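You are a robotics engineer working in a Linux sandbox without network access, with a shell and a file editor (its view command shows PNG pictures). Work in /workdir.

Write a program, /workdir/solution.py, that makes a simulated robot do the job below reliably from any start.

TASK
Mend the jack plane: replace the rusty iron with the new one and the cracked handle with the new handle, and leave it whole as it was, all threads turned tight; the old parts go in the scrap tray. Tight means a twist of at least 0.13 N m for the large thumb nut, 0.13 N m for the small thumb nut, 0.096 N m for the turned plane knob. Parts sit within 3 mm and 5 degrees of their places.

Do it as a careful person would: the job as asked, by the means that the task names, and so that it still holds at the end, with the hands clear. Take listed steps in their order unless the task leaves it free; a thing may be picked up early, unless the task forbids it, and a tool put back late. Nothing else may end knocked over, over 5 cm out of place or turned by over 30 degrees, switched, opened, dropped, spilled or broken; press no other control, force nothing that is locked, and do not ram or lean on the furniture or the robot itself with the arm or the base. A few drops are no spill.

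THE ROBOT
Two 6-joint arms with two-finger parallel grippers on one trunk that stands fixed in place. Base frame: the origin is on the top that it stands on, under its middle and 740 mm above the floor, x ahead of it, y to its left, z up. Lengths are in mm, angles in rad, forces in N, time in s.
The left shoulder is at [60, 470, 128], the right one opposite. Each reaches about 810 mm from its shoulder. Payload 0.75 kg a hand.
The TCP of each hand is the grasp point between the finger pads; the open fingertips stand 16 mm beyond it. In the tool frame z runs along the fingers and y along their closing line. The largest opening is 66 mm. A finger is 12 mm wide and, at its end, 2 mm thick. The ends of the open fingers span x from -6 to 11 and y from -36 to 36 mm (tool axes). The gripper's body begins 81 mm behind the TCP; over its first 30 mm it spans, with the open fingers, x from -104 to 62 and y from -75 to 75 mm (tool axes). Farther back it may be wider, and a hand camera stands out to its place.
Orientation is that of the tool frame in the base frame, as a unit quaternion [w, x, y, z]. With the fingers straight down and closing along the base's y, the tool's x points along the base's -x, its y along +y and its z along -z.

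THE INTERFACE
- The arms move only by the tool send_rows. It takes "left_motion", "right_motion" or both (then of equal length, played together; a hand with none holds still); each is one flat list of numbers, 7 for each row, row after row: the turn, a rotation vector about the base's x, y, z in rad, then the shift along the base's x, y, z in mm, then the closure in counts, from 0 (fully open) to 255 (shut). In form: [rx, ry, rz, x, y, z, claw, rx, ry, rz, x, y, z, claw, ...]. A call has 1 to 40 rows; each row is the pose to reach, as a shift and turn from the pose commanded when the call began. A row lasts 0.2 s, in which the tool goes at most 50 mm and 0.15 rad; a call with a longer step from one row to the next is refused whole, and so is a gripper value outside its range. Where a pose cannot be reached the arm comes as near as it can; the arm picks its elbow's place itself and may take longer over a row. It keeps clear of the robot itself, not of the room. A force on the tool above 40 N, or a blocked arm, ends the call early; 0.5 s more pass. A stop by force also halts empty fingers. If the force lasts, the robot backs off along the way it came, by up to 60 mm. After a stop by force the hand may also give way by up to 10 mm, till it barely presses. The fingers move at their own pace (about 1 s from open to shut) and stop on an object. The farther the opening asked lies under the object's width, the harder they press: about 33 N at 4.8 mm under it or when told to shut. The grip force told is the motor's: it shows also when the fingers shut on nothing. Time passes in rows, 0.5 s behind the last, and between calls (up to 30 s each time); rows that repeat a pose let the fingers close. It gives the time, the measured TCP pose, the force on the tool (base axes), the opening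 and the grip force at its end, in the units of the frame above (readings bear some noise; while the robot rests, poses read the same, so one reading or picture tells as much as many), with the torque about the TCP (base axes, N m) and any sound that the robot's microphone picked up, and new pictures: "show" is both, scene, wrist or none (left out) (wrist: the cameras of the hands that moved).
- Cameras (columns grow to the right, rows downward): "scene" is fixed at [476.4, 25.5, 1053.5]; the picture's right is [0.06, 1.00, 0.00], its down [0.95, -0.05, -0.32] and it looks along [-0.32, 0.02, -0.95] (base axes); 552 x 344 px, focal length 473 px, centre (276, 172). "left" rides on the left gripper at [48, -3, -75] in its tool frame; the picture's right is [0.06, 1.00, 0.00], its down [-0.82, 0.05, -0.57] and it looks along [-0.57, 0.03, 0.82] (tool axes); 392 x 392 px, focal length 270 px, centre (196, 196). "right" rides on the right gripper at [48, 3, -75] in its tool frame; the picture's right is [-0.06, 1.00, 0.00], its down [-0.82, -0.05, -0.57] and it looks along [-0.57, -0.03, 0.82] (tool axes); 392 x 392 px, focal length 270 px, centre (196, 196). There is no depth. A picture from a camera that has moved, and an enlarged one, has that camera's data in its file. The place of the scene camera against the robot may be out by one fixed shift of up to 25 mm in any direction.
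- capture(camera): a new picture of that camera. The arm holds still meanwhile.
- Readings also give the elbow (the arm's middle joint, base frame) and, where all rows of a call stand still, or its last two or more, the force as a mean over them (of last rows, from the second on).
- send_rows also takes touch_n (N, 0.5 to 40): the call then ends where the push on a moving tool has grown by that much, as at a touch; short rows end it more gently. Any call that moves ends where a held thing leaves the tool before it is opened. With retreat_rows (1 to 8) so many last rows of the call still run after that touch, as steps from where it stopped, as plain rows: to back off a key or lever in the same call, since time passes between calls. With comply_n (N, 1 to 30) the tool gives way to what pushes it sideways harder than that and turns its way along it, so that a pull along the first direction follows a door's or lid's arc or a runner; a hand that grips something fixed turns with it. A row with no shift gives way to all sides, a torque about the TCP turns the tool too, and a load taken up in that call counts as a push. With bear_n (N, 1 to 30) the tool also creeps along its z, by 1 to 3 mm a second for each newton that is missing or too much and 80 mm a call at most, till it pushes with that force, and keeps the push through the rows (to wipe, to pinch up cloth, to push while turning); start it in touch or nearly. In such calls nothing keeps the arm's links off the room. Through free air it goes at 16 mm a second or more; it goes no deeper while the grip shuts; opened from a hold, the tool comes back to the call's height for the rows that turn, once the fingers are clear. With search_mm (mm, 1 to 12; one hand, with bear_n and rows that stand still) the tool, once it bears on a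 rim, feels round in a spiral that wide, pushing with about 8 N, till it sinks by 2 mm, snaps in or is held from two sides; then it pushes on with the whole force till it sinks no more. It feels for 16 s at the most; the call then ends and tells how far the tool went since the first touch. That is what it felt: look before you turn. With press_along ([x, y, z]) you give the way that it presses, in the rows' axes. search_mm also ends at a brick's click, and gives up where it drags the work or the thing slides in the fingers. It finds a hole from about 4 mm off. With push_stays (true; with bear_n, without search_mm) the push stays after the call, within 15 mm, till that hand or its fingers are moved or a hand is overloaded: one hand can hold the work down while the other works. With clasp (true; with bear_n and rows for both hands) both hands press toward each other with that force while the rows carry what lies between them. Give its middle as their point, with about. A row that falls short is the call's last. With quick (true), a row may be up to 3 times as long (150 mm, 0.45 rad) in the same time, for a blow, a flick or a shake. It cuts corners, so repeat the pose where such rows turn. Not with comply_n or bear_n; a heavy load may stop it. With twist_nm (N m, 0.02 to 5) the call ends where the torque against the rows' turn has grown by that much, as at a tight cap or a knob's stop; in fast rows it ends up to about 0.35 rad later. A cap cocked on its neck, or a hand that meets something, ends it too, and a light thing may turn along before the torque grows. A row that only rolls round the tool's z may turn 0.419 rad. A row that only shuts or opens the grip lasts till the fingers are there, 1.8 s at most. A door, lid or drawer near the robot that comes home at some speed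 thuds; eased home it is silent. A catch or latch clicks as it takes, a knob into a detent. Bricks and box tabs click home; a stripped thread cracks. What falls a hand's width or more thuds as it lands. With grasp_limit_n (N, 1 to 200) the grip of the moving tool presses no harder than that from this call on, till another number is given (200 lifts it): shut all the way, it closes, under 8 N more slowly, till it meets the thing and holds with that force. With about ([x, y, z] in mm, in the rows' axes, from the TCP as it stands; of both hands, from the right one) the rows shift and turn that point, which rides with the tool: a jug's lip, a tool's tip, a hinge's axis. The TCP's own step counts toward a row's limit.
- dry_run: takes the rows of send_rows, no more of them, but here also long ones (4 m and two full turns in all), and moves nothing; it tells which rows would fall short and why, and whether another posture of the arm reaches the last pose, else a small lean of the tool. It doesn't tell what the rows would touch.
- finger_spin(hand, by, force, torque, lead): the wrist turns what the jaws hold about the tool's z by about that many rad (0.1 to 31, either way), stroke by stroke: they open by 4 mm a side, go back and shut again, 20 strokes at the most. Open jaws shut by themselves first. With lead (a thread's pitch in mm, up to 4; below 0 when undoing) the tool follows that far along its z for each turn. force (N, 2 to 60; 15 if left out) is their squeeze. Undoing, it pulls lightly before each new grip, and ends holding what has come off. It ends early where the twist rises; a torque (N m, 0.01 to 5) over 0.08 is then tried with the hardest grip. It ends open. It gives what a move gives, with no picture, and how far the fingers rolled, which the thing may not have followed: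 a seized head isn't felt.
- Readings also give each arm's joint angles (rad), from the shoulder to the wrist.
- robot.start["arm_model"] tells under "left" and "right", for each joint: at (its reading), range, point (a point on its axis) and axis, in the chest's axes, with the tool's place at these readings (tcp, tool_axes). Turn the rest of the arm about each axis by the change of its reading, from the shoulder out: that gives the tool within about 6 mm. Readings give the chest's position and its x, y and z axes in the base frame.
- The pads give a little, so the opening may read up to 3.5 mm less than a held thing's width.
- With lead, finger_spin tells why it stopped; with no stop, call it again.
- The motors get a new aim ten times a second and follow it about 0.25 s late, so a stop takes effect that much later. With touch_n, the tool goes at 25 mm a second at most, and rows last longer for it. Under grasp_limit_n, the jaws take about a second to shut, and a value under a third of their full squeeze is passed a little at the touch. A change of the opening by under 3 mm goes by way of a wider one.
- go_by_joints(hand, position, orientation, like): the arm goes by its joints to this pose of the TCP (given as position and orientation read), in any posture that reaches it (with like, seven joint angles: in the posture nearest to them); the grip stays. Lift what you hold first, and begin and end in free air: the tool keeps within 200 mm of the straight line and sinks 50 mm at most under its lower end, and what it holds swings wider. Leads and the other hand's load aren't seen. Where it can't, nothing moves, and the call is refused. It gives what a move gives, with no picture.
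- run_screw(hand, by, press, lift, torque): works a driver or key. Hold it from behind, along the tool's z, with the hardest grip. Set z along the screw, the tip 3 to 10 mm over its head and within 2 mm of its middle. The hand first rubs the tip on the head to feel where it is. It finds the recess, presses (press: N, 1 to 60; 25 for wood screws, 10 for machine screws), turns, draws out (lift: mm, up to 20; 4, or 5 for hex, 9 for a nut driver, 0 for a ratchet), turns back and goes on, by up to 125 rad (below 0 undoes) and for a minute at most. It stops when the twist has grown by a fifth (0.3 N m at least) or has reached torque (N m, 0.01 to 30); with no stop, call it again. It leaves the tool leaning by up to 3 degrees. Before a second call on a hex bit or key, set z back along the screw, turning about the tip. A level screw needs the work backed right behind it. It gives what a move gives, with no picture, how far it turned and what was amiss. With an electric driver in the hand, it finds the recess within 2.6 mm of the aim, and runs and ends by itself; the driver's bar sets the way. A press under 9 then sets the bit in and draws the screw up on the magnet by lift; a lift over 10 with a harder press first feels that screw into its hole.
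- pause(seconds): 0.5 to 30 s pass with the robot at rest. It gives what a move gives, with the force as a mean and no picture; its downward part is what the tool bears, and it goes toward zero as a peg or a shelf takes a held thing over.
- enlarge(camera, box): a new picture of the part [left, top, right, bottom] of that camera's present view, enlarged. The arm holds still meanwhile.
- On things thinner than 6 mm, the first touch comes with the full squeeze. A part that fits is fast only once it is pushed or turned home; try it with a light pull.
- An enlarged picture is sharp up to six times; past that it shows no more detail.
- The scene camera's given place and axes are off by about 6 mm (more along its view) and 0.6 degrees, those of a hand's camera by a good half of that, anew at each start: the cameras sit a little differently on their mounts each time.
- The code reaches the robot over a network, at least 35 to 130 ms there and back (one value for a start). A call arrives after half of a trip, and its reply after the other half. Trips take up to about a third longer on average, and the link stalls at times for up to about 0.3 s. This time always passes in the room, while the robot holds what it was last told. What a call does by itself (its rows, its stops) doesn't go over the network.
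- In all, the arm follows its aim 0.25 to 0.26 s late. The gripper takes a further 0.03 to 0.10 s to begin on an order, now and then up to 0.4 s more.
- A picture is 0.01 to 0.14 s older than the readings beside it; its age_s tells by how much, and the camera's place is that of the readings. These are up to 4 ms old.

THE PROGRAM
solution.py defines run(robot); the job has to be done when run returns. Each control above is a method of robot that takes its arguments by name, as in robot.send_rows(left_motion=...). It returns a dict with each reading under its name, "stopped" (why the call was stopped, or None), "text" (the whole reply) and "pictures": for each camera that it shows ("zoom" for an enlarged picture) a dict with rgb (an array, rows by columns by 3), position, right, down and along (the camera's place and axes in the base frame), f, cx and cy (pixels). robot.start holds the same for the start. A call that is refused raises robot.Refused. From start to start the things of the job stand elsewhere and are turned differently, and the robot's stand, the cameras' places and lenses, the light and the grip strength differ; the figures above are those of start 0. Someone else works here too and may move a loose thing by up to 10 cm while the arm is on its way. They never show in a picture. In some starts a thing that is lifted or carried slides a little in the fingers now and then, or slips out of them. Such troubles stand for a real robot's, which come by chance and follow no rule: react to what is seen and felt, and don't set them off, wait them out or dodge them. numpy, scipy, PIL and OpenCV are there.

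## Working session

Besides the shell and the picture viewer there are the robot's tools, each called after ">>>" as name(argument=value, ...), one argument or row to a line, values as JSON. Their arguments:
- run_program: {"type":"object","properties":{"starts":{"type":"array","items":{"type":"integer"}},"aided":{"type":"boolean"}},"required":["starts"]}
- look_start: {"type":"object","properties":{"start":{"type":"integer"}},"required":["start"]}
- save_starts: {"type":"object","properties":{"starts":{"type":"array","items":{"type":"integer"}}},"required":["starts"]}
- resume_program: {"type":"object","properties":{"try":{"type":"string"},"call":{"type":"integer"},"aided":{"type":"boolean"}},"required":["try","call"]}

Start 0 reads:
time: 0.0
left_position: [396.8, 469.6, 254.1]
left_orientation: [-0.003, -0.001, 1.0, 0.001]
left_contact_force: [-0.5, -0.6, 0.0]
left_torque: [0.0, 0.0, -0.01]
left_gripper_width: 65.9
left_grasp_force: 0.1
left_joint angles: [0.002, -0.068, 0.0, 1.564, -0.002, 1.655, 0.003]
left_elbow: [100.0, 468.0, 431.0]
right_position: [367.3, -268.8, 259.1]
right_orientation: [-0.004, 0.0, 1.0, -0.003]
right_contact_force: [-0.4, -0.3, 0.8]
right_torque: [-0.03, -0.02, -0.02]
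right_gripper_width: 66.1
right_grasp_force: 0.1
right_joint angles: [0.581, 0.038, 0.0, 1.421, 0.0, 1.693, 0.579]
right_elbow: [117.9, -429.3, 423.4]
chest position: [-0.1, 0.0, 128.0]
chest axes: [[1.0, 0.0, 0.0], [0.0, 1.0, 0.0], [0.0, 0.0, 1.0]]
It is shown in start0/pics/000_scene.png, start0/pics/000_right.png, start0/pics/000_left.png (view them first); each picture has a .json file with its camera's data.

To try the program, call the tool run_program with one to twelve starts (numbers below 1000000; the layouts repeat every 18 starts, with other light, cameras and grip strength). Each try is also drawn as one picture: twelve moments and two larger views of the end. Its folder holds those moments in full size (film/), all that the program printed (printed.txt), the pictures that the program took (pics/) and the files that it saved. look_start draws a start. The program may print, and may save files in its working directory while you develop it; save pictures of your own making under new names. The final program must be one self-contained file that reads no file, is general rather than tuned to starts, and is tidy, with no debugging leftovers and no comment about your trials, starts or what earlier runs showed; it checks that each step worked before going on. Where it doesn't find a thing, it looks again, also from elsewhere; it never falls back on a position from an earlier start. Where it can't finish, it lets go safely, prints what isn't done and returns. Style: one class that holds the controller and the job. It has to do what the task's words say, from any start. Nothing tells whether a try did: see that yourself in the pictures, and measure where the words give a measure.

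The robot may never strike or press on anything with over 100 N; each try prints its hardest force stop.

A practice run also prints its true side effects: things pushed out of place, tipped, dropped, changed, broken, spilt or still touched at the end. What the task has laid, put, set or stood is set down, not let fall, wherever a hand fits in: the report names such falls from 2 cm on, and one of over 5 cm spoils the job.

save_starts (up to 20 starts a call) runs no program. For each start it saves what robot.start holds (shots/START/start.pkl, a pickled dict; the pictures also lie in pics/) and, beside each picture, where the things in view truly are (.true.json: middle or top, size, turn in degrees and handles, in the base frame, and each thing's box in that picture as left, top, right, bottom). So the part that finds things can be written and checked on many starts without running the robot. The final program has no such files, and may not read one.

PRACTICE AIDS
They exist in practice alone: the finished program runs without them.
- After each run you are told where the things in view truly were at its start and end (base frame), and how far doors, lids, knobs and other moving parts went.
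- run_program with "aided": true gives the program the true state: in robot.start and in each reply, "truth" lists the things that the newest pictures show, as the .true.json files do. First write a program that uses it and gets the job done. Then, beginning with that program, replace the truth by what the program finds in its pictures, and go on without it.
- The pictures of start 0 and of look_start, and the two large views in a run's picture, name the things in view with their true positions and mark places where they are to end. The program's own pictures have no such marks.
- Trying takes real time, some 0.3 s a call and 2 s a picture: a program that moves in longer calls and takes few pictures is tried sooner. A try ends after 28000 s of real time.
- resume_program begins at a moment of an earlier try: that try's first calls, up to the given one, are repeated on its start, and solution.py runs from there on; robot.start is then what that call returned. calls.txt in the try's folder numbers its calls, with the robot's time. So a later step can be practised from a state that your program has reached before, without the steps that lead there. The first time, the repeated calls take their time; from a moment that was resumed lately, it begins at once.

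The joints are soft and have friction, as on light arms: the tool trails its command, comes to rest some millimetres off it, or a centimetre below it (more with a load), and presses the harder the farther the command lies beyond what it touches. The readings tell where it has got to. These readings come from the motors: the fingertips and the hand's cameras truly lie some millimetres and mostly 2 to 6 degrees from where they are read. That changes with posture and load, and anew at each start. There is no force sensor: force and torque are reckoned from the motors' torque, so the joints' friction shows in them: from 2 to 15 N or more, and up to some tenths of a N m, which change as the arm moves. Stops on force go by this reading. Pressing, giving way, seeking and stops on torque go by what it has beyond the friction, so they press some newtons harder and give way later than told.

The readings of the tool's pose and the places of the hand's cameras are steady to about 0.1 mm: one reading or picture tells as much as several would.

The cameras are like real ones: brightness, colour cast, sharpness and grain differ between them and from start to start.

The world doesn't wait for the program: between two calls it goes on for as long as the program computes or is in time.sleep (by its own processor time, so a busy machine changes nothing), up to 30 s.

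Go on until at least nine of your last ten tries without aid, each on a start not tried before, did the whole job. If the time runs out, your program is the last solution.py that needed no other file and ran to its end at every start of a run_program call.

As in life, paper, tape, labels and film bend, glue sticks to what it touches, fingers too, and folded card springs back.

```bash
cd /workdir; ls -laR . | head -60; cat start0/pics/*.json
```

```text
.:
total 16
drwxr-xr-x  4 agent agent 4096 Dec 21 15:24 .
drwxr-xr-x 22 root  root  4096 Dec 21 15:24 ..
drwxr-xr-x  2 agent agent 4096 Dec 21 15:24 pics
drwxr-xr-x  3 agent agent 4096 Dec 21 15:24 start0

./pics:
total 8
drwxr-xr-x 2 agent agent 4096 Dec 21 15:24 .
drwxr-xr-x 4 agent agent 4096 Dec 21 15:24 ..

./start0:
total 12
drwxr-xr-x 3 agent agent 4096 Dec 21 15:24 .
drwxr-xr-x 4 agent agent 4096 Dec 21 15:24 ..
drwxr-xr-x 2 agent agent 4096 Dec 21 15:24 pics

./start0/pics:
total 656
drwxr-xr-x 2 agent agent   4096 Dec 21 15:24 .
drwxr-xr-x 3 agent agent   4096 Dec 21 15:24 ..
-rw-r--r-- 1 agent agent    193 Jan  1  1970 000_left.json
-rw-r--r-- 1 agent agent 173258 Jan  1  1970 000_left.png
-rw-r--r-- 1 agent agent    198 Jan  1  1970 000_right.json
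-rw-r--r-- 1 agent agent 177509 Jan  1  1970 000_right.png
-rw-r--r-- 1 agent agent    193 Jan  1  1970 000_scene.json
-rw-r--r-- 1 agent agent 292563 Jan  1  1970 000_scene.png
{"position": [349.5, 465.1, 329.6], "right": [-0.062, 0.9981, 0.002], "down": [0.8211, 0.0498, 0.5686], "along": [0.5674, 0.0369, -0.8226], "f": 270.1, "cx": 196.0, "cy": 196.0, "age_s": 0.026}{"position": [319.6, -265.8, 333.8], "right": [0.0582, 0.9983, -0.0065], "down": [0.8214, -0.0442, 0.5687], "along": [0.5674, -0.0385, -0.8225], "f": 270.1, "cx": 196.0, "cy": 196.0, "age_s": 0.023}{"position": [476.4, 25.5, 1053.5], "right": [0.0578, 0.9983, 0.0], "down": [0.9466, -0.0548, -0.3177], "along": [-0.3172, 0.0184, -0.9482], "f": 472.6, "cx": 276.0, "cy": 172.0, "age_s": 0.05}
```

View /workdir/start0/pics/000_scene.png

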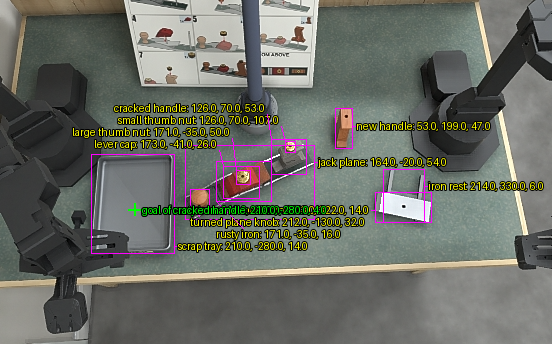

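View /workdir/start0/pics/000_right.png

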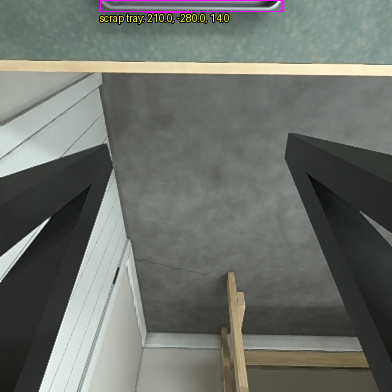

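View /workdir/start0/pics/000_left.png

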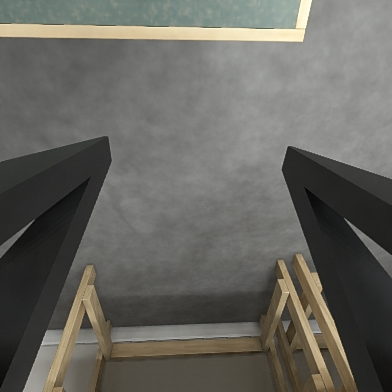

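>>> save_starts(
  starts=[0,1,2,3,4,5,6,7,8,9,10,11,12,13,14,15,16,17],
)

```text
shots/0: start.pkl, pics/000_scene.true.json, pics/000_right.true.json, pics/000_left.true.json
shots/1: start.pkl, pics/000_scene.true.json, pics/000_right.true.json, pics/000_left.true.json
shots/2: start.pkl, pics/000_scene.true.json, pics/000_right.true.json, pics/000_left.true.json
shots/3: start.pkl, pics/000_scene.true.json, pics/000_right.true.json, pics/000_left.true.json
shots/4: start.pkl, pics/000_scene.true.json, pics/000_right.true.json, pics/000_left.true.json
shots/5: start.pkl, pics/000_scene.true.json, pics/000_right.true.json, pics/000_left.true.json
shots/6: start.pkl, pics/000_scene.true.json, pics/000_right.true.json, pics/000_left.true.json
shots/7: start.pkl, pics/000_scene.true.json, pics/000_right.true.json, pics/000_left.true.json
shots/8: start.pkl, pics/000_scene.true.json, pics/000_right.true.json, pics/000_left.true.json
shots/9: start.pkl, pics/000_scene.true.json, pics/000_right.true.json, pics/000_left.true.json
shots/10: start.pkl, pics/000_scene.true.json, pics/000_right.true.json, pics/000_left.true.json
shots/11: start.pkl, pics/000_scene.true.json, pics/000_right.true.json, pics/000_left.true.json
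shots/12: start.pkl, pics/000_scene.true.json, pics/000_right.true.json, pics/000_left.true.json
shots/13: start.pkl, pics/000_scene.true.json, pics/000_right.true.json, pics/000_left.true.json
shots/14: start.pkl, pics/000_scene.true.json, pics/000_right.true.json, pics/000_left.true.json
shots/15: start.pkl, pics/000_scene.true.json, pics/000_right.true.json, pics/000_left.true.json
shots/16: start.pkl, pics/000_scene.true.json, pics/000_right.true.json, pics/000_left.true.json
shots/17: start.pkl, pics/000_scene.true.json, pics/000_right.true.json, pics/000_left.true.json
```

```bash
cd /workdir; ls -R shots | head -40; cat shots/0/pics/*scene*.true.json; nproc; free -g; python3 -c "import cv2,scipy,numpy,sys;print(cv2.__version__,scipy.__version__,numpy.__version__,sys.version)"; pip list 2>/dev/null
```

```text
shots:
0
1
10
11
12
13
14
15
16
17
2
3
4
5
6
7
8
9

shots/0:
pics
start.pkl

shots/0/pics:
000_left.json
000_left.png
000_left.true.json
000_right.json
000_right.png
000_right.true.json
000_scene.json
000_scene.png
000_scene.true.json

shots/1:
pics
start.pkl

shots/1/pics:
{"time_s": 0.0, "things": [{"name": "jack plane", "centre": [164.0, -20.0, 54.0], "size": [300.0, 56.0, 108.0], "yaw": 113.0, "tilt": 0, "foot_top_z": [0.0, 108.0], "box": [185, 145, 314, 219]}, {"name": "new iron", "centre": [243.0, 322.0, 14.0], "size": [120.0, 47.0, 4.0], "yaw": 75.0, "tilt": 0, "foot_top_z": [12.0, 16.0], "box": [375, 192, 431, 222]}, {"name": "lever cap", "centre": [173.0, -41.0, 26.0], "size": [73.0, 44.0, 34.0], "yaw": 113.0, "tilt": 0, "foot_top_z": [9.0, 43.0], "box": [223, 166, 259, 198]}, {"name": "new handle", "centre": [53.0, 199.0, 47.0], "size": [80.0, 24.0, 94.0], "yaw": -3.0, "tilt": 0, "foot_top_z": [0.0, 94.0], "box": [335, 108, 352, 148]}, {"name": "turned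 plane knob", "centre": [212.0, -130.0, 32.0], "size": [40.0, 40.0, 51.0], "yaw": 113.0, "tilt": 0, "foot_top_z": [6.0, 57.0], "box": [190, 189, 209, 208]}, {"name": "large thumb nut", "centre": [171.0, -35.0, 50.0], "size": [30.0, 30.0, 14.0], "yaw": 113.0, "tilt": 0, "foot_top_z": [43.0, 57.0], "box": [236, 170, 250, 184]}, {"name": "small thumb nut", "centre": [126.0, 70.0, 107.0], "size": [22.0, 22.0, 14.0], "yaw": 113.0, "tilt": 0, "foot_top_z": [100.0, 114.0], "box": [285, 141, 295, 152]}, {"name": "rusty iron", "centre": [171.0, -35.0, 16.0], "size": [120.0, 47.0, 4.0], "yaw": 113.0, "tilt": 12, "foot_top_z": [1.0, 30.0], "box": [216, 161, 271, 201]}, {"name": "cracked handle", "centre": [126.0, 70.0, 53.0], "size": [80.0, 24.0, 94.0], "yaw": 113.0, "tilt": 0, "foot_top_z": [6.0, 100.0], "box": [271, 139, 306, 174]}, {"name": "scrap", "top": [210.0, -280.0, 4.0], "size": [164.0, 214.0], "yaw": 90.0}, {"name": "scrap tray", "centre": [210.0, -280.0, 14.0], "size": [170.0, 220.0, 28.0], "yaw": 90.0, "tilt": 0, "foot_top_z": [0.0, 28.0], "box": [91, 154, 174, 253]}, {"name": "iron rest", "centre": [214.0, 330.0, 6.0], "size": [78.0, 110.0, 12.0], "yaw": 75.0, "tilt": 0, "foot_top_z": [0.0, 12.0], "box": [383, 169, 424, 222]}]}2
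               total        used        free      shared  buff/cache   available
Mem:               3           0           3           0           0           3
Swap:              0           0           0
4.12.0 1.16.1 2.3.5 3.13.15 (main, Aug  5 2026, 12:25:43) [GCC 15.3.0]
```

```bash
cd /workdir; cat > /tmp/a.py <<'E'
import pickle, json, numpy as np
from PIL import Image
s=pickle.load(open('shots/0/start.pkl','rb'))
for k,v in s.items():
    if k=='pictures':
        for c,p in v.items(): print(c,{a:(b if a!='rgb' else b.shape) for a,b in p.items()})
    else: print(k,v)
for i in range(18):
    t=json.load(open(f'shots/{i}/pics/000_scene.true.json'))
    print(i)
    for o in t['things']:
        print('   ',o['name'],o.get('centre',o.get('top')),o['size'],o['yaw'],o.get('tilt'))
ims=[np.array(Image.open(f'shots/{i}/pics/000_scene.png').convert('RGB')) for i in range(18)]
print([i.shape for i in ims])
Image.fromarray(np.vstack([np.hstack(ims[r*3:r*3+3]) for r in range(3)])).save('pics/m0.png')
Image.fromarray(np.vstack([np.hstack(ims[9+r*3:9+r*3+3]) for r in range(3)])).save('pics/m1.png')
E
python3 /tmp/a.py
```

```text
stopped None
text time: 0.0
left_position: [396.8, 469.6, 254.1]
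left_orientation: [-0.003, -0.001, 1.0, 0.001]
left_contact_force: [-0.5, -0.6, 0.0]
left_torque: [0.0, 0.0, -0.01]
left_gripper_width: 65.9
left_grasp_force: 0.1
left_joint angles: [0.002, -0.068, 0.0, 1.564, -0.002, 1.655, 0.003]
left_elbow: [100.0, 468.0, 431.0]
right_position: [367.3, -268.8, 259.1]
right_orientation: [-0.004, 0.0, 1.0, -0.003]
right_contact_force: [-0.4, -0.3, 0.8]
right_torque: [-0.03, -0.02, -0.02]
right_gripper_width: 66.1
right_grasp_force: 0.1
right_joint angles: [0.581, 0.038, 0.0, 1.421, 0.0, 1.693, 0.579]
right_elbow: [117.9, -429.3, 423.4]
chest position: [-0.1, 0.0, 128.0]
chest axes: [[1.0, 0.0, 0.0], [0.0, 1.0, 0.0], [0.0, 0.0, 1.0]]
time 0.0
left_position [396.8, 469.6, 254.1]
left_orientation [-0.003, -0.001, 1.0, 0.001]
left_contact_force [-0.5, -0.6, 0.0]
left_torque [0.0, 0.0, -0.01]
left_gripper_width 65.9
left_grasp_force 0.1
left_joint angles [0.002, -0.068, 0.0, 1.564, -0.002, 1.655, 0.003]
left_elbow [100.0, 468.0, 431.0]
right_position [367.3, -268.8, 259.1]
right_orientation [-0.004, 0.0, 1.0, -0.003]
right_contact_force [-0.4, -0.3, 0.8]
right_torque [-0.03, -0.02, -0.02]
right_gripper_width 66.1
right_grasp_force 0.1
right_joint angles [0.581, 0.038, 0.0, 1.421, 0.0, 1.693, 0.579]
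right_elbow [117.9, -429.3, 423.4]
chest position [-0.1, 0.0, 128.0]
chest axes [[1.0, 0.0, 0.0], [0.0, 1.0, 0.0], [0.0, 0.0, 1.0]]
scene {'position': array([ 476.4,   25.5, 1053.5]), 'right': array([0.0578, 0.9983, 0.    ]), 'down': array([ 0.9466, -0.0548, -0.3177]), 'along': array([-0.3172,  0.0184, -0.9482]), 'f': 472.6, 'cx': 276.0, 'cy': 172.0, 'age_s': 0.05, 'rgb': (344, 552, 3)}
right {'position': array([ 319.6, -265.8,  333.8]), 'right': array([ 0.0582,  0.9983, -0.0065]), 'down': array([ 0.8214, -0.0442,  0.5687]), 'along': array([ 0.5674, -0.0385, -0.8225]), 'f': 270.1, 'cx': 196.0, 'cy': 196.0, 'age_s': 0.023, 'rgb': (392, 392, 3)}
left {'position': array([349.5, 465.1, 329.6]), 'right': array([-0.062 ,  0.9981,  0.002 ]), 'down': array([0.8211, 0.0498, 0.5686]), 'along': array([ 0.5674,  0.0369, -0.8226]), 'f': 270.1, 'cx': 196.0, 'cy': 196.0, 'age_s': 0.026, 'rgb': (392, 392, 3)}
arm_model {'left': {'at': [0.00192, -0.06772, 0.0, 1.56329, -0.00105, 1.6544, 0.00279], 'range': [[-3.05433, 3.05433], [-1.81514, 1.22173], [0.0, 0.0], [0.03491, 3.10669], [-3.05433, 3.05433], [-1.8326, 2.19911], [-3.05433, 3.05433]], 'point': [[60.0, 470.0, -48.0], [60.0, 470.0, 0.0], [60.0, 470.0, 0.0], [99.1, 469.9, 303.4], [298.5, 469.6, 318.4], [398.2, 469.4, 325.9], [397.4, 469.5, 221.2]], 'axis': [[0.0, 0.0, -1.0], [0.0019, 1.0, 0.0], [0.0, 0.0, 0.0], [0.0019, 1.0, 0.0], [-0.9972, 0.0019, -0.0752], [0.0018, 1.0, 0.0011], [0.0083, -0.0011, 1.0]], 'slides': [False, False, False, False, False, False, False], 'tcp': [396.7, 469.6, 126.2], 'tool_axes': [[-1.0, -0.0018, 0.0075], [-0.0018, 1.0, 0.0011], [-0.0075, 0.0011, -1.0]]}, 'right': {'at': [0.5805, 0.03875, 0.0, 1.4207, -0.0007, 1.69279, 0.57893], 'range': [[-3.05433, 3.05433], [-1.81514, 1.22173], [0.0, 0.0], [0.03491, 3.10669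], [-3.05433, 3.05433], [-1.8326, 2.19911], [-3.05433, 3.05433]], 'point': [[60.0, -470.0, -48.0], [60.0, -470.0, 0.0], [60.0, -470.0, 0.0], [119.5, -431.0, 297.5], [285.7, -322.0, 319.7], [368.8, -267.5, 330.9], [367.9, -268.1, 226.1]], 'axis': [[0.0, 0.0, 1.0], [-0.5485, 0.8362, 0.0], [0.0, 0.0, 0.0], [-0.5485, 0.8362, 0.0], [0.831, 0.5451, 0.1112], [-0.5484, 0.8362, -0.0008], [-0.0084, -0.0065, -0.9999]], 'slides': [False, False, False, False, False, False, False], 'tcp': [367.2, -268.8, 131.1], 'tool_axes': [[-1.0, -0.0007, 0.0077], [-0.0008, 1.0, -0.0065], [-0.0076, -0.0065, -1.0]]}}
0
    jack plane [164.0, -20.0, 54.0] [300.0, 56.0, 108.0] 113.0 0
    new iron [243.0, 322.0, 14.0] [120.0, 47.0, 4.0] 75.0 0
    lever cap [173.0, -41.0, 26.0] [73.0, 44.0, 34.0] 113.0 0
    new handle [53.0, 199.0, 47.0] [80.0, 24.0, 94.0] -3.0 0
    turned plane knob [212.0, -130.0, 32.0] [40.0, 40.0, 51.0] 113.0 0
    large thumb nut [171.0, -35.0, 50.0] [30.0, 30.0, 14.0] 113.0 0
    small thumb nut [126.0, 70.0, 107.0] [22.0, 22.0, 14.0] 113.0 0
    rusty iron [171.0, -35.0, 16.0] [120.0, 47.0, 4.0] 113.0 12
    cracked handle [126.0, 70.0, 53.0] [80.0, 24.0, 94.0] 113.0 0
    scrap [210.0, -280.0, 4.0] [164.0, 214.0] 90.0 None
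    scrap tray [210.0, -280.0, 14.0] [170.0, 220.0, 28.0] 90.0 0
    iron rest [214.0, 330.0, 6.0] [78.0, 110.0, 12.0] 75.0 0
1
    jack plane [103.0, 66.0, 54.0] [300.0, 56.0, 108.0] 95.0 0
    new iron [254.0, 254.0, 14.0] [120.0, 47.0, 4.0] 120.0 0
    lever cap [105.0, 43.0, 26.0] [73.0, 44.0, 34.0] 95.0 0
    new handle [218.0, 258.0, 28.0] [80.0, 24.0, 94.0] -143.0 89
    turned plane knob [113.0, -54.0, 32.0] [40.0, 40.0, 51.0] 95.0 0
    large thumb nut [104.0, 50.0, 50.0] [30.0, 30.0, 14.0] 95.0 0
    small thumb nut [95.0, 163.0, 107.0] [22.0, 22.0, 14.0] 95.0 0
    rusty iron [104.0, 49.0, 16.0] [120.0, 47.0, 4.0] 95.0 12
    cracked handle [95.0, 163.0, 53.0] [80.0, 24.0, 94.0] 95.0 0
    scrap [160.0, -230.0, 4.0] [164.0, 214.0] 90.0 None
    iron rest [228.0, 239.0, 6.0] [78.0, 110.0, 12.0] 120.0 0
    scrap tray [160.0, -230.0, 14.0] [170.0, 220.0, 28.0] 90.0 0
2
    jack plane [161.0, 28.0, 54.0] [300.0, 56.0, 108.0] 111.0 0
    new iron [262.0, 318.0, 14.0] [120.0, 47.0, 4.0] 107.0 0
    lever cap [170.0, 7.0, 26.0] [73.0, 44.0, 34.0] 111.0 0
    new handle [33.0, 146.0, 47.0] [80.0, 24.0, 94.0] -96.0 0
    turned plane knob [205.0, -84.0, 32.0] [40.0, 40.0, 51.0] 111.0 0
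    large thumb nut [167.0, 13.0, 50.0] [30.0, 30.0, 14.0] 111.0 0
    small thumb nut [125.0, 119.0, 107.0] [22.0, 22.0, 14.0] 111.0 0
    rusty iron [167.0, 13.0, 16.0] [120.0, 47.0, 4.0] 111.0 12
    cracked handle [125.0, 119.0, 53.0] [80.0, 24.0, 94.0] 111.0 0
    scrap [160.0, -230.0, 4.0] [164.0, 214.0] 90.0 None
    iron rest [233.0, 309.0, 6.0] [78.0, 110.0, 12.0] 107.0 0
    scrap tray [160.0, -230.0, 14.0] [170.0, 220.0, 28.0] 90.0 0
3
    jack plane [145.0, 60.0, 54.0] [300.0, 56.0, 108.0] 100.0 0
    new iron [213.0, 352.0, 14.0] [120.0, 47.0, 4.0] 101.0 0
    lever cap [149.0, 38.0, 26.0] [73.0, 44.0, 34.0] 100.0 0
    new handle [274.0, 29.0, 47.0] [80.0, 24.0, 94.0] 114.0 0
    turned plane knob [166.0, -58.0, 32.0] [40.0, 40.0, 51.0] 100.0 0
    large thumb nut [147.0, 44.0, 50.0] [30.0, 30.0, 14.0] 100.0 0
    small thumb nut [127.0, 156.0, 107.0] [22.0, 22.0, 14.0] 100.0 0
    rusty iron [148.0, 43.0, 16.0] [120.0, 47.0, 4.0] 100.0 12
    cracked handle [127.0, 156.0, 53.0] [80.0, 24.0, 94.0] 100.0 0
    scrap [160.0, -230.0, 4.0] [164.0, 214.0] 90.0 None
    iron rest [184.0, 346.0, 6.0] [78.0, 110.0, 12.0] 101.0 0
    scrap tray [160.0, -230.0, 14.0] [170.0, 220.0, 28.0] 90.0 0
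4
    jack plane [154.0, 81.0, 54.0] [300.0, 56.0, 108.0] 73.0 0
    new iron [241.0, 388.0, 14.0] [120.0, 47.0, 4.0] 96.0 0
    lever cap [148.0, 59.0, 26.0] [73.0, 44.0, 34.0] 73.0 0
    new handle [-23.0, 178.0, 47.0] [80.0, 24.0, 94.0] 81.0 0
    turned plane knob [120.0, -34.0, 32.0] [40.0, 40.0, 51.0] 73.0 0
    large thumb nut [149.0, 65.0, 50.0] [30.0, 30.0, 14.0] 73.0 0
    small thumb nut [182.0, 174.0, 107.0] [22.0, 22.0, 14.0] 73.0 0
    rusty iron [149.0, 65.0, 16.0] [120.0, 47.0, 4.0] 73.0 12
    cracked handle [182.0, 174.0, 53.0] [80.0, 24.0, 94.0] 73.0 0
    scrap tray [160.0, -230.0, 14.0] [170.0, 220.0, 28.0] 90.0 0
    iron rest [211.0, 385.0, 6.0] [78.0, 110.0, 12.0] 96.0 0
5
    jack plane [136.0, 35.0, 54.0] [300.0, 56.0, 108.0] 94.0 0
    new iron [227.0, 298.0, 14.0] [120.0, 47.0, 4.0] 101.0 0
    lever cap [137.0, 12.0, 26.0] [73.0, 44.0, 34.0] 94.0 0
    new handle [39.0, 89.0, 47.0] [80.0, 24.0, 94.0] 176.0 0
    turned plane knob [143.0, -85.0, 32.0] [40.0, 40.0, 51.0] 94.0 0
    large thumb nut [137.0, 19.0, 50.0] [30.0, 30.0, 14.0] 94.0 0
    small thumb nut [130.0, 132.0, 107.0] [22.0, 22.0, 14.0] 94.0 0
    rusty iron [137.0, 18.0, 16.0] [120.0, 47.0, 4.0] 94.0 12
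    cracked handle [130.0, 132.0, 53.0] [80.0, 24.0, 94.0] 94.0 0
    scrap [160.0, -230.0, 4.0] [164.0, 214.0] 90.0 None
    scrap tray [160.0, -230.0, 14.0] [170.0, 220.0, 28.0] 90.0 0
    iron rest [197.0, 293.0, 6.0] [78.0, 110.0, 12.0] 101.0 0
6
    jack plane [133.0, 35.0, 54.0] [300.0, 56.0, 108.0] 104.0 0
    new iron [266.0, 297.0, 14.0] [120.0, 47.0, 4.0] 75.0 0
    lever cap [138.0, 13.0, 26.0] [73.0, 44.0, 34.0] 104.0 0
    new handle [269.0, 170.0, 47.0] [80.0, 24.0, 94.0] -165.0 0
    turned plane knob [161.0, -82.0, 32.0] [40.0, 40.0, 51.0] 104.0 0
    large thumb nut [137.0, 19.0, 50.0] [30.0, 30.0, 14.0] 104.0 0
    small thumb nut [110.0, 130.0, 107.0] [22.0, 22.0, 14.0] 104.0 0
    rusty iron [137.0, 18.0, 16.0] [120.0, 47.0, 4.0] 104.0 12
    cracked handle [110.0, 130.0, 53.0] [80.0, 24.0, 94.0] 104.0 0
    iron rest [237.0, 305.0, 6.0] [78.0, 110.0, 12.0] 75.0 0
    scrap tray [160.0, -230.0, 14.0] [170.0, 220.0, 28.0] 90.0 0
7
    jack plane [111.0, -23.0, 54.0] [300.0, 56.0, 108.0] -94.0 0
    new iron [36.0, -264.0, 14.0] [120.0, 47.0, 4.0] -114.0 0
    lever cap [113.0, -1.0, 26.0] [73.0, 44.0, 34.0] -94.0 0
    new handle [208.0, -319.0, 47.0] [80.0, 24.0, 94.0] 31.0 0
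    turned plane knob [120.0, 96.0, 32.0] [40.0, 40.0, 51.0] -94.0 0
    large thumb nut [113.0, -7.0, 50.0] [30.0, 30.0, 14.0] -94.0 0
    small thumb nut [104.0, -121.0, 107.0] [22.0, 22.0, 14.0] -94.0 0
    rusty iron [113.0, -7.0, 16.0] [120.0, 47.0, 4.0] -94.0 12
    cracked handle [104.0, -121.0, 53.0] [80.0, 24.0, 94.0] -94.0 0
    scrap [40.0, 230.0, 4.0] [164.0, 214.0] -90.0 None
    plane leaflet [333.0, 23.0, 133.0] [420.0, 193.0, 265.0] -90.0 0
    iron rest [63.0, -277.0, 6.0] [78.0, 110.0, 12.0] -114.0 0
    scrap tray [40.0, 230.0, 14.0] [170.0, 220.0, 28.0] -90.0 0
8
    jack plane [135.0, 18.0, 54.0] [300.0, 56.0, 108.0] 102.0 0
    new iron [242.0, 252.0, 14.0] [120.0, 47.0, 4.0] 69.0 0
    lever cap [140.0, -4.0, 26.0] [73.0, 44.0, 34.0] 102.0 0
    new handle [275.0, -43.0, 47.0] [80.0, 24.0, 94.0] 35.0 0
    turned plane knob [160.0, -100.0, 32.0] [40.0, 40.0, 51.0] 102.0 0
    large thumb nut [139.0, 2.0, 50.0] [30.0, 30.0, 14.0] 102.0 0
    small thumb nut [116.0, 114.0, 107.0] [22.0, 22.0, 14.0] 102.0 0
    rusty iron [139.0, 1.0, 16.0] [120.0, 47.0, 4.0] 102.0 12
    cracked handle [116.0, 114.0, 53.0] [80.0, 24.0, 94.0] 102.0 0
    scrap [210.0, -280.0, 4.0] [164.0, 214.0] 90.0 None
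    scrap tray [210.0, -280.0, 14.0] [170.0, 220.0, 28.0] 90.0 0
    iron rest [214.0, 263.0, 6.0] [78.0, 110.0, 12.0] 69.0 0
9
    jack plane [161.0, 48.0, 54.0] [300.0, 56.0, 108.0] 75.0 0
    new iron [186.0, 310.0, 14.0] [120.0, 47.0, 4.0] 72.0 0
    lever cap [155.0, 26.0, 26.0] [73.0, 44.0, 34.0] 75.0 0
    new handle [3.0, 132.0, 47.0] [80.0, 24.0, 94.0] -26.0 0
    turned plane knob [130.0, -68.0, 32.0] [40.0, 40.0, 51.0] 75.0 0
    large thumb nut [157.0, 33.0, 50.0] [30.0, 30.0, 14.0] 75.0 0
    small thumb nut [187.0, 143.0, 107.0] [22.0, 22.0, 14.0] 75.0 0
    rusty iron [157.0, 32.0, 16.0] [120.0, 47.0, 4.0] 75.0 12
    cracked handle [187.0, 143.0, 53.0] [80.0, 24.0, 94.0] 75.0 0
    iron rest [158.0, 319.0, 6.0] [78.0, 110.0, 12.0] 72.0 0
    scrap tray [160.0, -230.0, 14.0] [170.0, 220.0, 28.0] 90.0 0
10
    jack plane [169.0, 76.0, 54.0] [300.0, 56.0, 108.0] 87.0 0
    new iron [267.0, 362.0, 14.0] [120.0, 47.0, 4.0] 101.0 0
    lever cap [168.0, 53.0, 26.0] [73.0, 44.0, 34.0] 87.0 0
    new handle [48.0, 234.0, 47.0] [80.0, 24.0, 94.0] 34.0 0
    turned plane knob [164.0, -44.0, 32.0] [40.0, 40.0, 51.0] 87.0 0
    large thumb nut [168.0, 60.0, 50.0] [30.0, 30.0, 14.0] 87.0 0
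    small thumb nut [174.0, 174.0, 107.0] [22.0, 22.0, 14.0] 87.0 0
    rusty iron [168.0, 59.0, 16.0] [120.0, 47.0, 4.0] 87.0 12
    cracked handle [174.0, 174.0, 53.0] [80.0, 24.0, 94.0] 87.0 0
    scrap [160.0, -230.0, 4.0] [164.0, 214.0] 90.0 None
    iron rest [237.0, 356.0, 6.0] [78.0, 110.0, 12.0] 101.0 0
    scrap tray [160.0, -230.0, 14.0] [170.0, 220.0, 28.0] 90.0 0
11
    jack plane [150.0, 79.0, 54.0] [300.0, 56.0, 108.0] 78.0 0
    new iron [183.0, 350.0, 14.0] [120.0, 47.0, 4.0] 108.0 0
    lever cap [145.0, 57.0, 26.0] [73.0, 44.0, 34.0] 78.0 0
    new handle [20.0, 242.0, 47.0] [80.0, 24.0, 94.0] -101.0 0
    turned plane knob [125.0, -39.0, 32.0] [40.0, 40.0, 51.0] 78.0 0
    large thumb nut [147.0, 63.0, 50.0] [30.0, 30.0, 14.0] 78.0 0
    small thumb nut [171.0, 174.0, 107.0] [22.0, 22.0, 14.0] 78.0 0
    rusty iron [147.0, 62.0, 16.0] [120.0, 47.0, 4.0] 78.0 12
    cracked handle [171.0, 174.0, 53.0] [80.0, 24.0, 94.0] 78.0 0
    scrap [160.0, -230.0, 4.0] [164.0, 214.0] 90.0 None
    iron rest [155.0, 341.0, 6.0] [78.0, 110.0, 12.0] 108.0 0
    scrap tray [160.0, -230.0, 14.0] [170.0, 220.0, 28.0] 90.0 0
12
    jack plane [114.0, -17.0, 54.0] [300.0, 56.0, 108.0] 82.0 0
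    new iron [115.0, 311.0, 14.0] [120.0, 47.0, 4.0] 84.0 0
    lever cap [111.0, -40.0, 26.0] [73.0, 44.0, 34.0] 82.0 0
    new handle [-5.0, 156.0, 47.0] [80.0, 24.0, 94.0] -178.0 0
    turned plane knob [97.0, -136.0, 32.0] [40.0, 40.0, 51.0] 82.0 0
    large thumb nut [112.0, -33.0, 50.0] [30.0, 30.0, 14.0] 82.0 0
    small thumb nut [128.0, 80.0, 107.0] [22.0, 22.0, 14.0] 82.0 0
    rusty iron [112.0, -34.0, 16.0] [120.0, 47.0, 4.0] 82.0 12
    cracked handle [128.0, 80.0, 53.0] [80.0, 24.0, 94.0] 82.0 0
    scrap [160.0, -280.0, 4.0] [164.0, 214.0] 90.0 None
    scrap tray [160.0, -280.0, 14.0] [170.0, 220.0, 28.0] 90.0 0
    iron rest [85.0, 314.0, 6.0] [78.0, 110.0, 12.0] 84.0 0
13
    jack plane [164.0, 83.0, 54.0] [300.0, 56.0, 108.0] 107.0 0
    new iron [301.0, 309.0, 14.0] [120.0, 47.0, 4.0] 82.0 0
    lever cap [170.0, 61.0, 26.0] [73.0, 44.0, 34.0] 107.0 0
    new handle [127.0, 333.0, 47.0] [80.0, 24.0, 94.0] -109.0 0
    turned plane knob [198.0, -32.0, 32.0] [40.0, 40.0, 51.0] 107.0 0
    large thumb nut [168.0, 67.0, 50.0] [30.0, 30.0, 14.0] 107.0 0
    small thumb nut [135.0, 176.0, 107.0] [22.0, 22.0, 14.0] 107.0 0
    rusty iron [168.0, 67.0, 16.0] [120.0, 47.0, 4.0] 107.0 12
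    cracked handle [135.0, 176.0, 53.0] [80.0, 24.0, 94.0] 107.0 0
    scrap [210.0, -230.0, 4.0] [164.0, 214.0] 90.0 None
    iron rest [272.0, 313.0, 6.0] [78.0, 110.0, 12.0] 82.0 0
    scrap tray [210.0, -230.0, 14.0] [170.0, 220.0, 28.0] 90.0 0
14
    jack plane [109.0, 36.0, 54.0] [300.0, 56.0, 108.0] 99.0 0
    new iron [103.0, 286.0, 14.0] [120.0, 47.0, 4.0] 112.0 0
    lever cap [113.0, 14.0, 26.0] [73.0, 44.0, 34.0] 99.0 0
    new handle [240.0, 95.0, 47.0] [80.0, 24.0, 94.0] 114.0 0
    turned plane knob [128.0, -82.0, 32.0] [40.0, 40.0, 51.0] 99.0 0
    large thumb nut [112.0, 20.0, 50.0] [30.0, 30.0, 14.0] 99.0 0
    small thumb nut [94.0, 133.0, 107.0] [22.0, 22.0, 14.0] 99.0 0
    rusty iron [112.0, 20.0, 16.0] [120.0, 47.0, 4.0] 99.0 12
    cracked handle [94.0, 133.0, 53.0] [80.0, 24.0, 94.0] 99.0 0
    scrap [160.0, -230.0, 4.0] [164.0, 214.0] 90.0 None
    scrap tray [160.0, -230.0, 14.0] [170.0, 220.0, 28.0] 90.0 0
    iron rest [76.0, 274.0, 6.0] [78.0, 110.0, 12.0] 112.0 0
15
    jack plane [139.0, 92.0, 54.0] [300.0, 56.0, 108.0] 78.0 0
    new iron [262.0, 336.0, 14.0] [120.0, 47.0, 4.0] 89.0 0
    lever cap [135.0, 70.0, 26.0] [73.0, 44.0, 34.0] 78.0 0
    new handle [91.0, 114.0, 30.0] [80.0, 24.0, 94.0] 141.0 66
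    turned plane knob [115.0, -26.0, 32.0] [40.0, 40.0, 51.0] 78.0 0
    large thumb nut [136.0, 76.0, 50.0] [30.0, 30.0, 14.0] 78.0 0
    small thumb nut [159.0, 188.0, 107.0] [22.0, 22.0, 14.0] 78.0 0
    rusty iron [136.0, 75.0, 16.0] [120.0, 47.0, 4.0] 78.0 12
    cracked handle [159.0, 188.0, 53.0] [80.0, 24.0, 94.0] 78.0 0
    iron rest [232.0, 336.0, 6.0] [78.0, 110.0, 12.0] 89.0 0
    scrap tray [160.0, -230.0, 14.0] [170.0, 220.0, 28.0] 90.0 0
16
    jack plane [198.0, -7.0, 54.0] [300.0, 56.0, 108.0] 97.0 0
    new iron [209.0, 346.0, 14.0] [120.0, 47.0, 4.0] 106.0 0
    lever cap [201.0, -29.0, 26.0] [73.0, 44.0, 34.0] 97.0 0
    new handle [58.0, 128.0, 47.0] [80.0, 24.0, 94.0] -160.0 0
    turned plane knob [214.0, -126.0, 32.0] [40.0, 40.0, 51.0] 97.0 0
    large thumb nut [200.0, -23.0, 50.0] [30.0, 30.0, 14.0] 97.0 0
    small thumb nut [185.0, 90.0, 107.0] [22.0, 22.0, 14.0] 97.0 0
    rusty iron [200.0, -23.0, 16.0] [120.0, 47.0, 4.0] 97.0 12
    cracked handle [185.0, 90.0, 53.0] [80.0, 24.0, 94.0] 97.0 0
    scrap tray [210.0, -280.0, 14.0] [170.0, 220.0, 28.0] 90.0 0
    iron rest [180.0, 337.0, 6.0] [78.0, 110.0, 12.0] 106.0 0
17
    jack plane [166.0, 23.0, 54.0] [300.0, 56.0, 108.0] 77.0 0
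    new iron [184.0, 303.0, 14.0] [120.0, 47.0, 4.0] 64.0 0
    lever cap [161.0, 2.0, 26.0] [73.0, 44.0, 34.0] 77.0 0
    new handle [10.0, 128.0, 47.0] [80.0, 24.0, 94.0] 116.0 0
    turned plane knob [140.0, -94.0, 32.0] [40.0, 40.0, 51.0] 77.0 0
    large thumb nut [162.0, 8.0, 50.0] [30.0, 30.0, 14.0] 77.0 0
    small thumb nut [187.0, 119.0, 107.0] [22.0, 22.0, 14.0] 77.0 0
    rusty iron [162.0, 7.0, 16.0] [120.0, 47.0, 4.0] 77.0 12
    cracked handle [187.0, 119.0, 53.0] [80.0, 24.0, 94.0] 77.0 0
    scrap [160.0, -280.0, 4.0] [164.0, 214.0] 90.0 None
    iron rest [157.0, 316.0, 6.0] [78.0, 110.0, 12.0] 64.0 0
    scrap tray [160.0, -280.0, 14.0] [170.0, 220.0, 28.0] 90.0 0
[(344, 552, 3), (344, 552, 3), (344, 552, 3), (344, 552, 3), (344, 552, 3), (344, 552, 3), (344, 552, 3), (344, 552, 3), (344, 552, 3), (344, 552, 3), (344, 552, 3), (344, 552, 3), (344, 552, 3), (344, 552, 3), (344, 552, 3), (344, 552, 3), (344, 552, 3), (344, 552, 3)]
```

View /workdir/pics/m0.png

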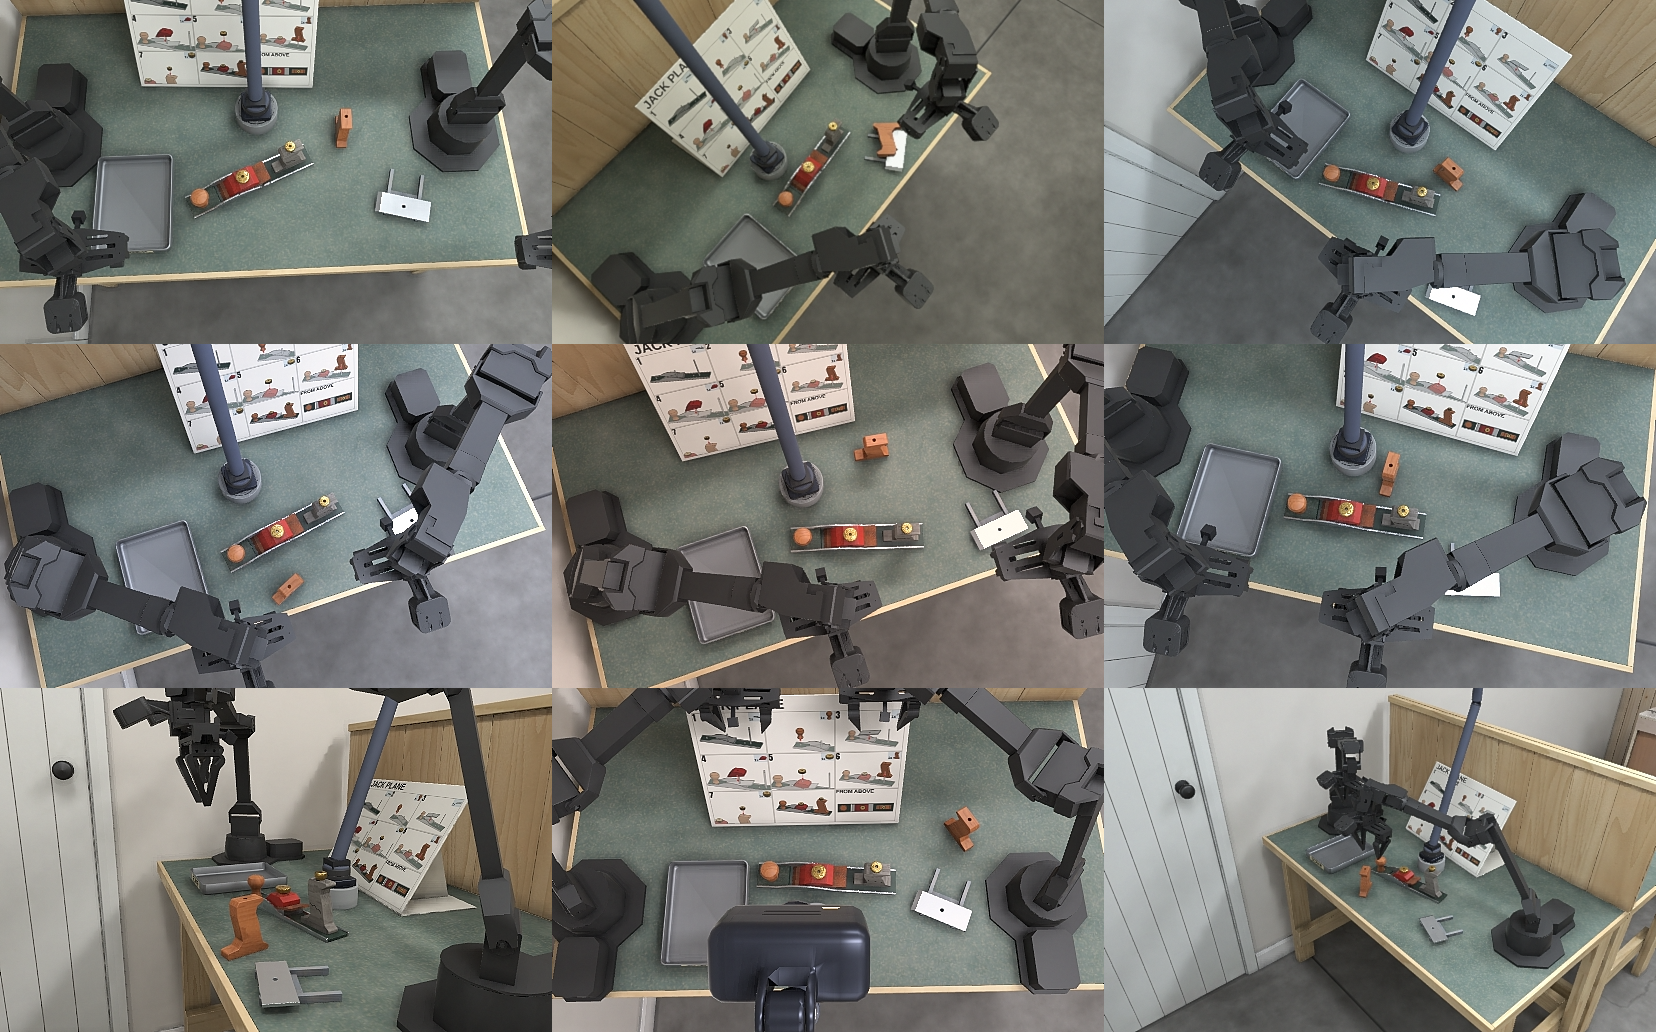

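View /workdir/pics/m1.png

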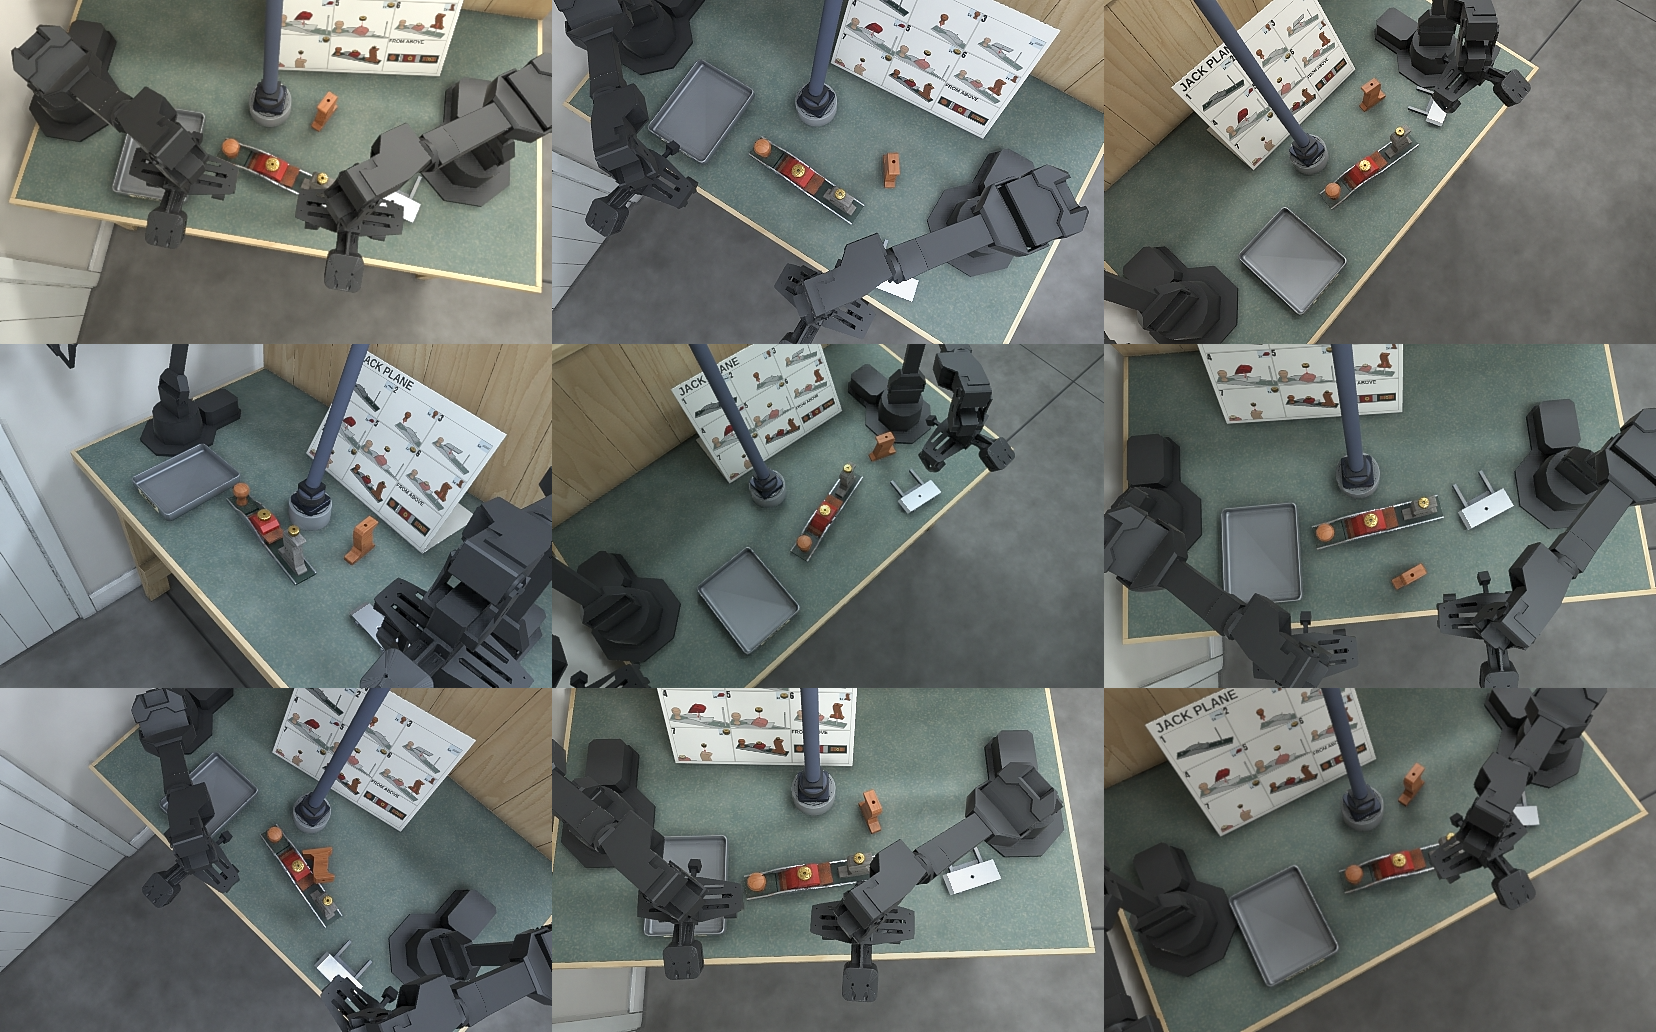

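>>> save_starts(
  starts=[18,19,20,21,22,23,24,25,26,27,28,29,30,31,32,33,34,35,37,51],
)

```text
shots/18: start.pkl, pics/000_scene.true.json, pics/000_right.true.json, pics/000_left.true.json
shots/19: start.pkl, pics/000_scene.true.json, pics/000_right.true.json, pics/000_left.true.json
shots/20: start.pkl, pics/000_scene.true.json, pics/000_right.true.json, pics/000_left.true.json
shots/21: start.pkl, pics/000_scene.true.json, pics/000_right.true.json, pics/000_left.true.json
shots/22: start.pkl, pics/000_scene.true.json, pics/000_right.true.json, pics/000_left.true.json
shots/23: start.pkl, pics/000_scene.true.json, pics/000_right.true.json, pics/000_left.true.json
shots/24: start.pkl, pics/000_scene.true.json, pics/000_right.true.json, pics/000_left.true.json
shots/25: start.pkl, pics/000_scene.true.json, pics/000_right.true.json, pics/000_left.true.json
shots/26: start.pkl, pics/000_scene.true.json, pics/000_right.true.json, pics/000_left.true.json
shots/27: start.pkl, pics/000_scene.true.json, pics/000_right.true.json, pics/000_left.true.json
shots/28: start.pkl, pics/000_scene.true.json, pics/000_right.true.json, pics/000_left.true.json
shots/29: start.pkl, pics/000_scene.true.json, pics/000_right.true.json, pics/000_left.true.json
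shots/30: start.pkl, pics/000_scene.true.json, pics/000_right.true.json, pics/000_left.true.json
shots/31: start.pkl, pics/000_scene.true.json, pics/000_right.true.json, pics/000_left.true.json
shots/32: start.pkl, pics/000_scene.true.json, pics/000_right.true.json, pics/000_left.true.json
shots/33: start.pkl, pics/000_scene.true.json, pics/000_right.true.json, pics/000_left.true.json
shots/34: start.pkl, pics/000_scene.true.json, pics/000_right.true.json, pics/000_left.true.json
shots/35: start.pkl, pics/000_scene.true.json, pics/000_right.true.json, pics/000_left.true.json
shots/37: start.pkl, pics/000_scene.true.json, pics/000_right.true.json, pics/000_left.true.json
shots/51: start.pkl, pics/000_scene.true.json, pics/000_right.true.json, pics/000_left.true.json
```

```bash
cd /workdir; cat > solution.py <<'E'
import numpy as np
def run(robot):
    p=robot.start['pictures']['scene']
    def proj(P):
        d=np.array(P,float)-p['position']
        z=d@p['along']
        return p['cx']+p['f']*(d@p['right'])/z, p['cy']+p['f']*(d@p['down'])/z
    for t in robot.start['truth']['things'] if isinstance(robot.start['truth'],dict) else robot.start['truth']:
        print(t)
    tr=robot.start['truth']
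    print(type(tr))
    for box in ([135,0,225,90],[225,0,315,90],[180,140,260,220],[250,130,330,210],[320,95,380,155],[365,160,440,235],[85,150,185,260]):
        r=robot.enlarge(camera='scene',box=box)
        print(r['text'], r['pictures']['zoom']['rgb'].shape, {k:v for k,v in r['pictures']['zoom'].items() if k!='rgb'})
E
```

```text
(no output)
```

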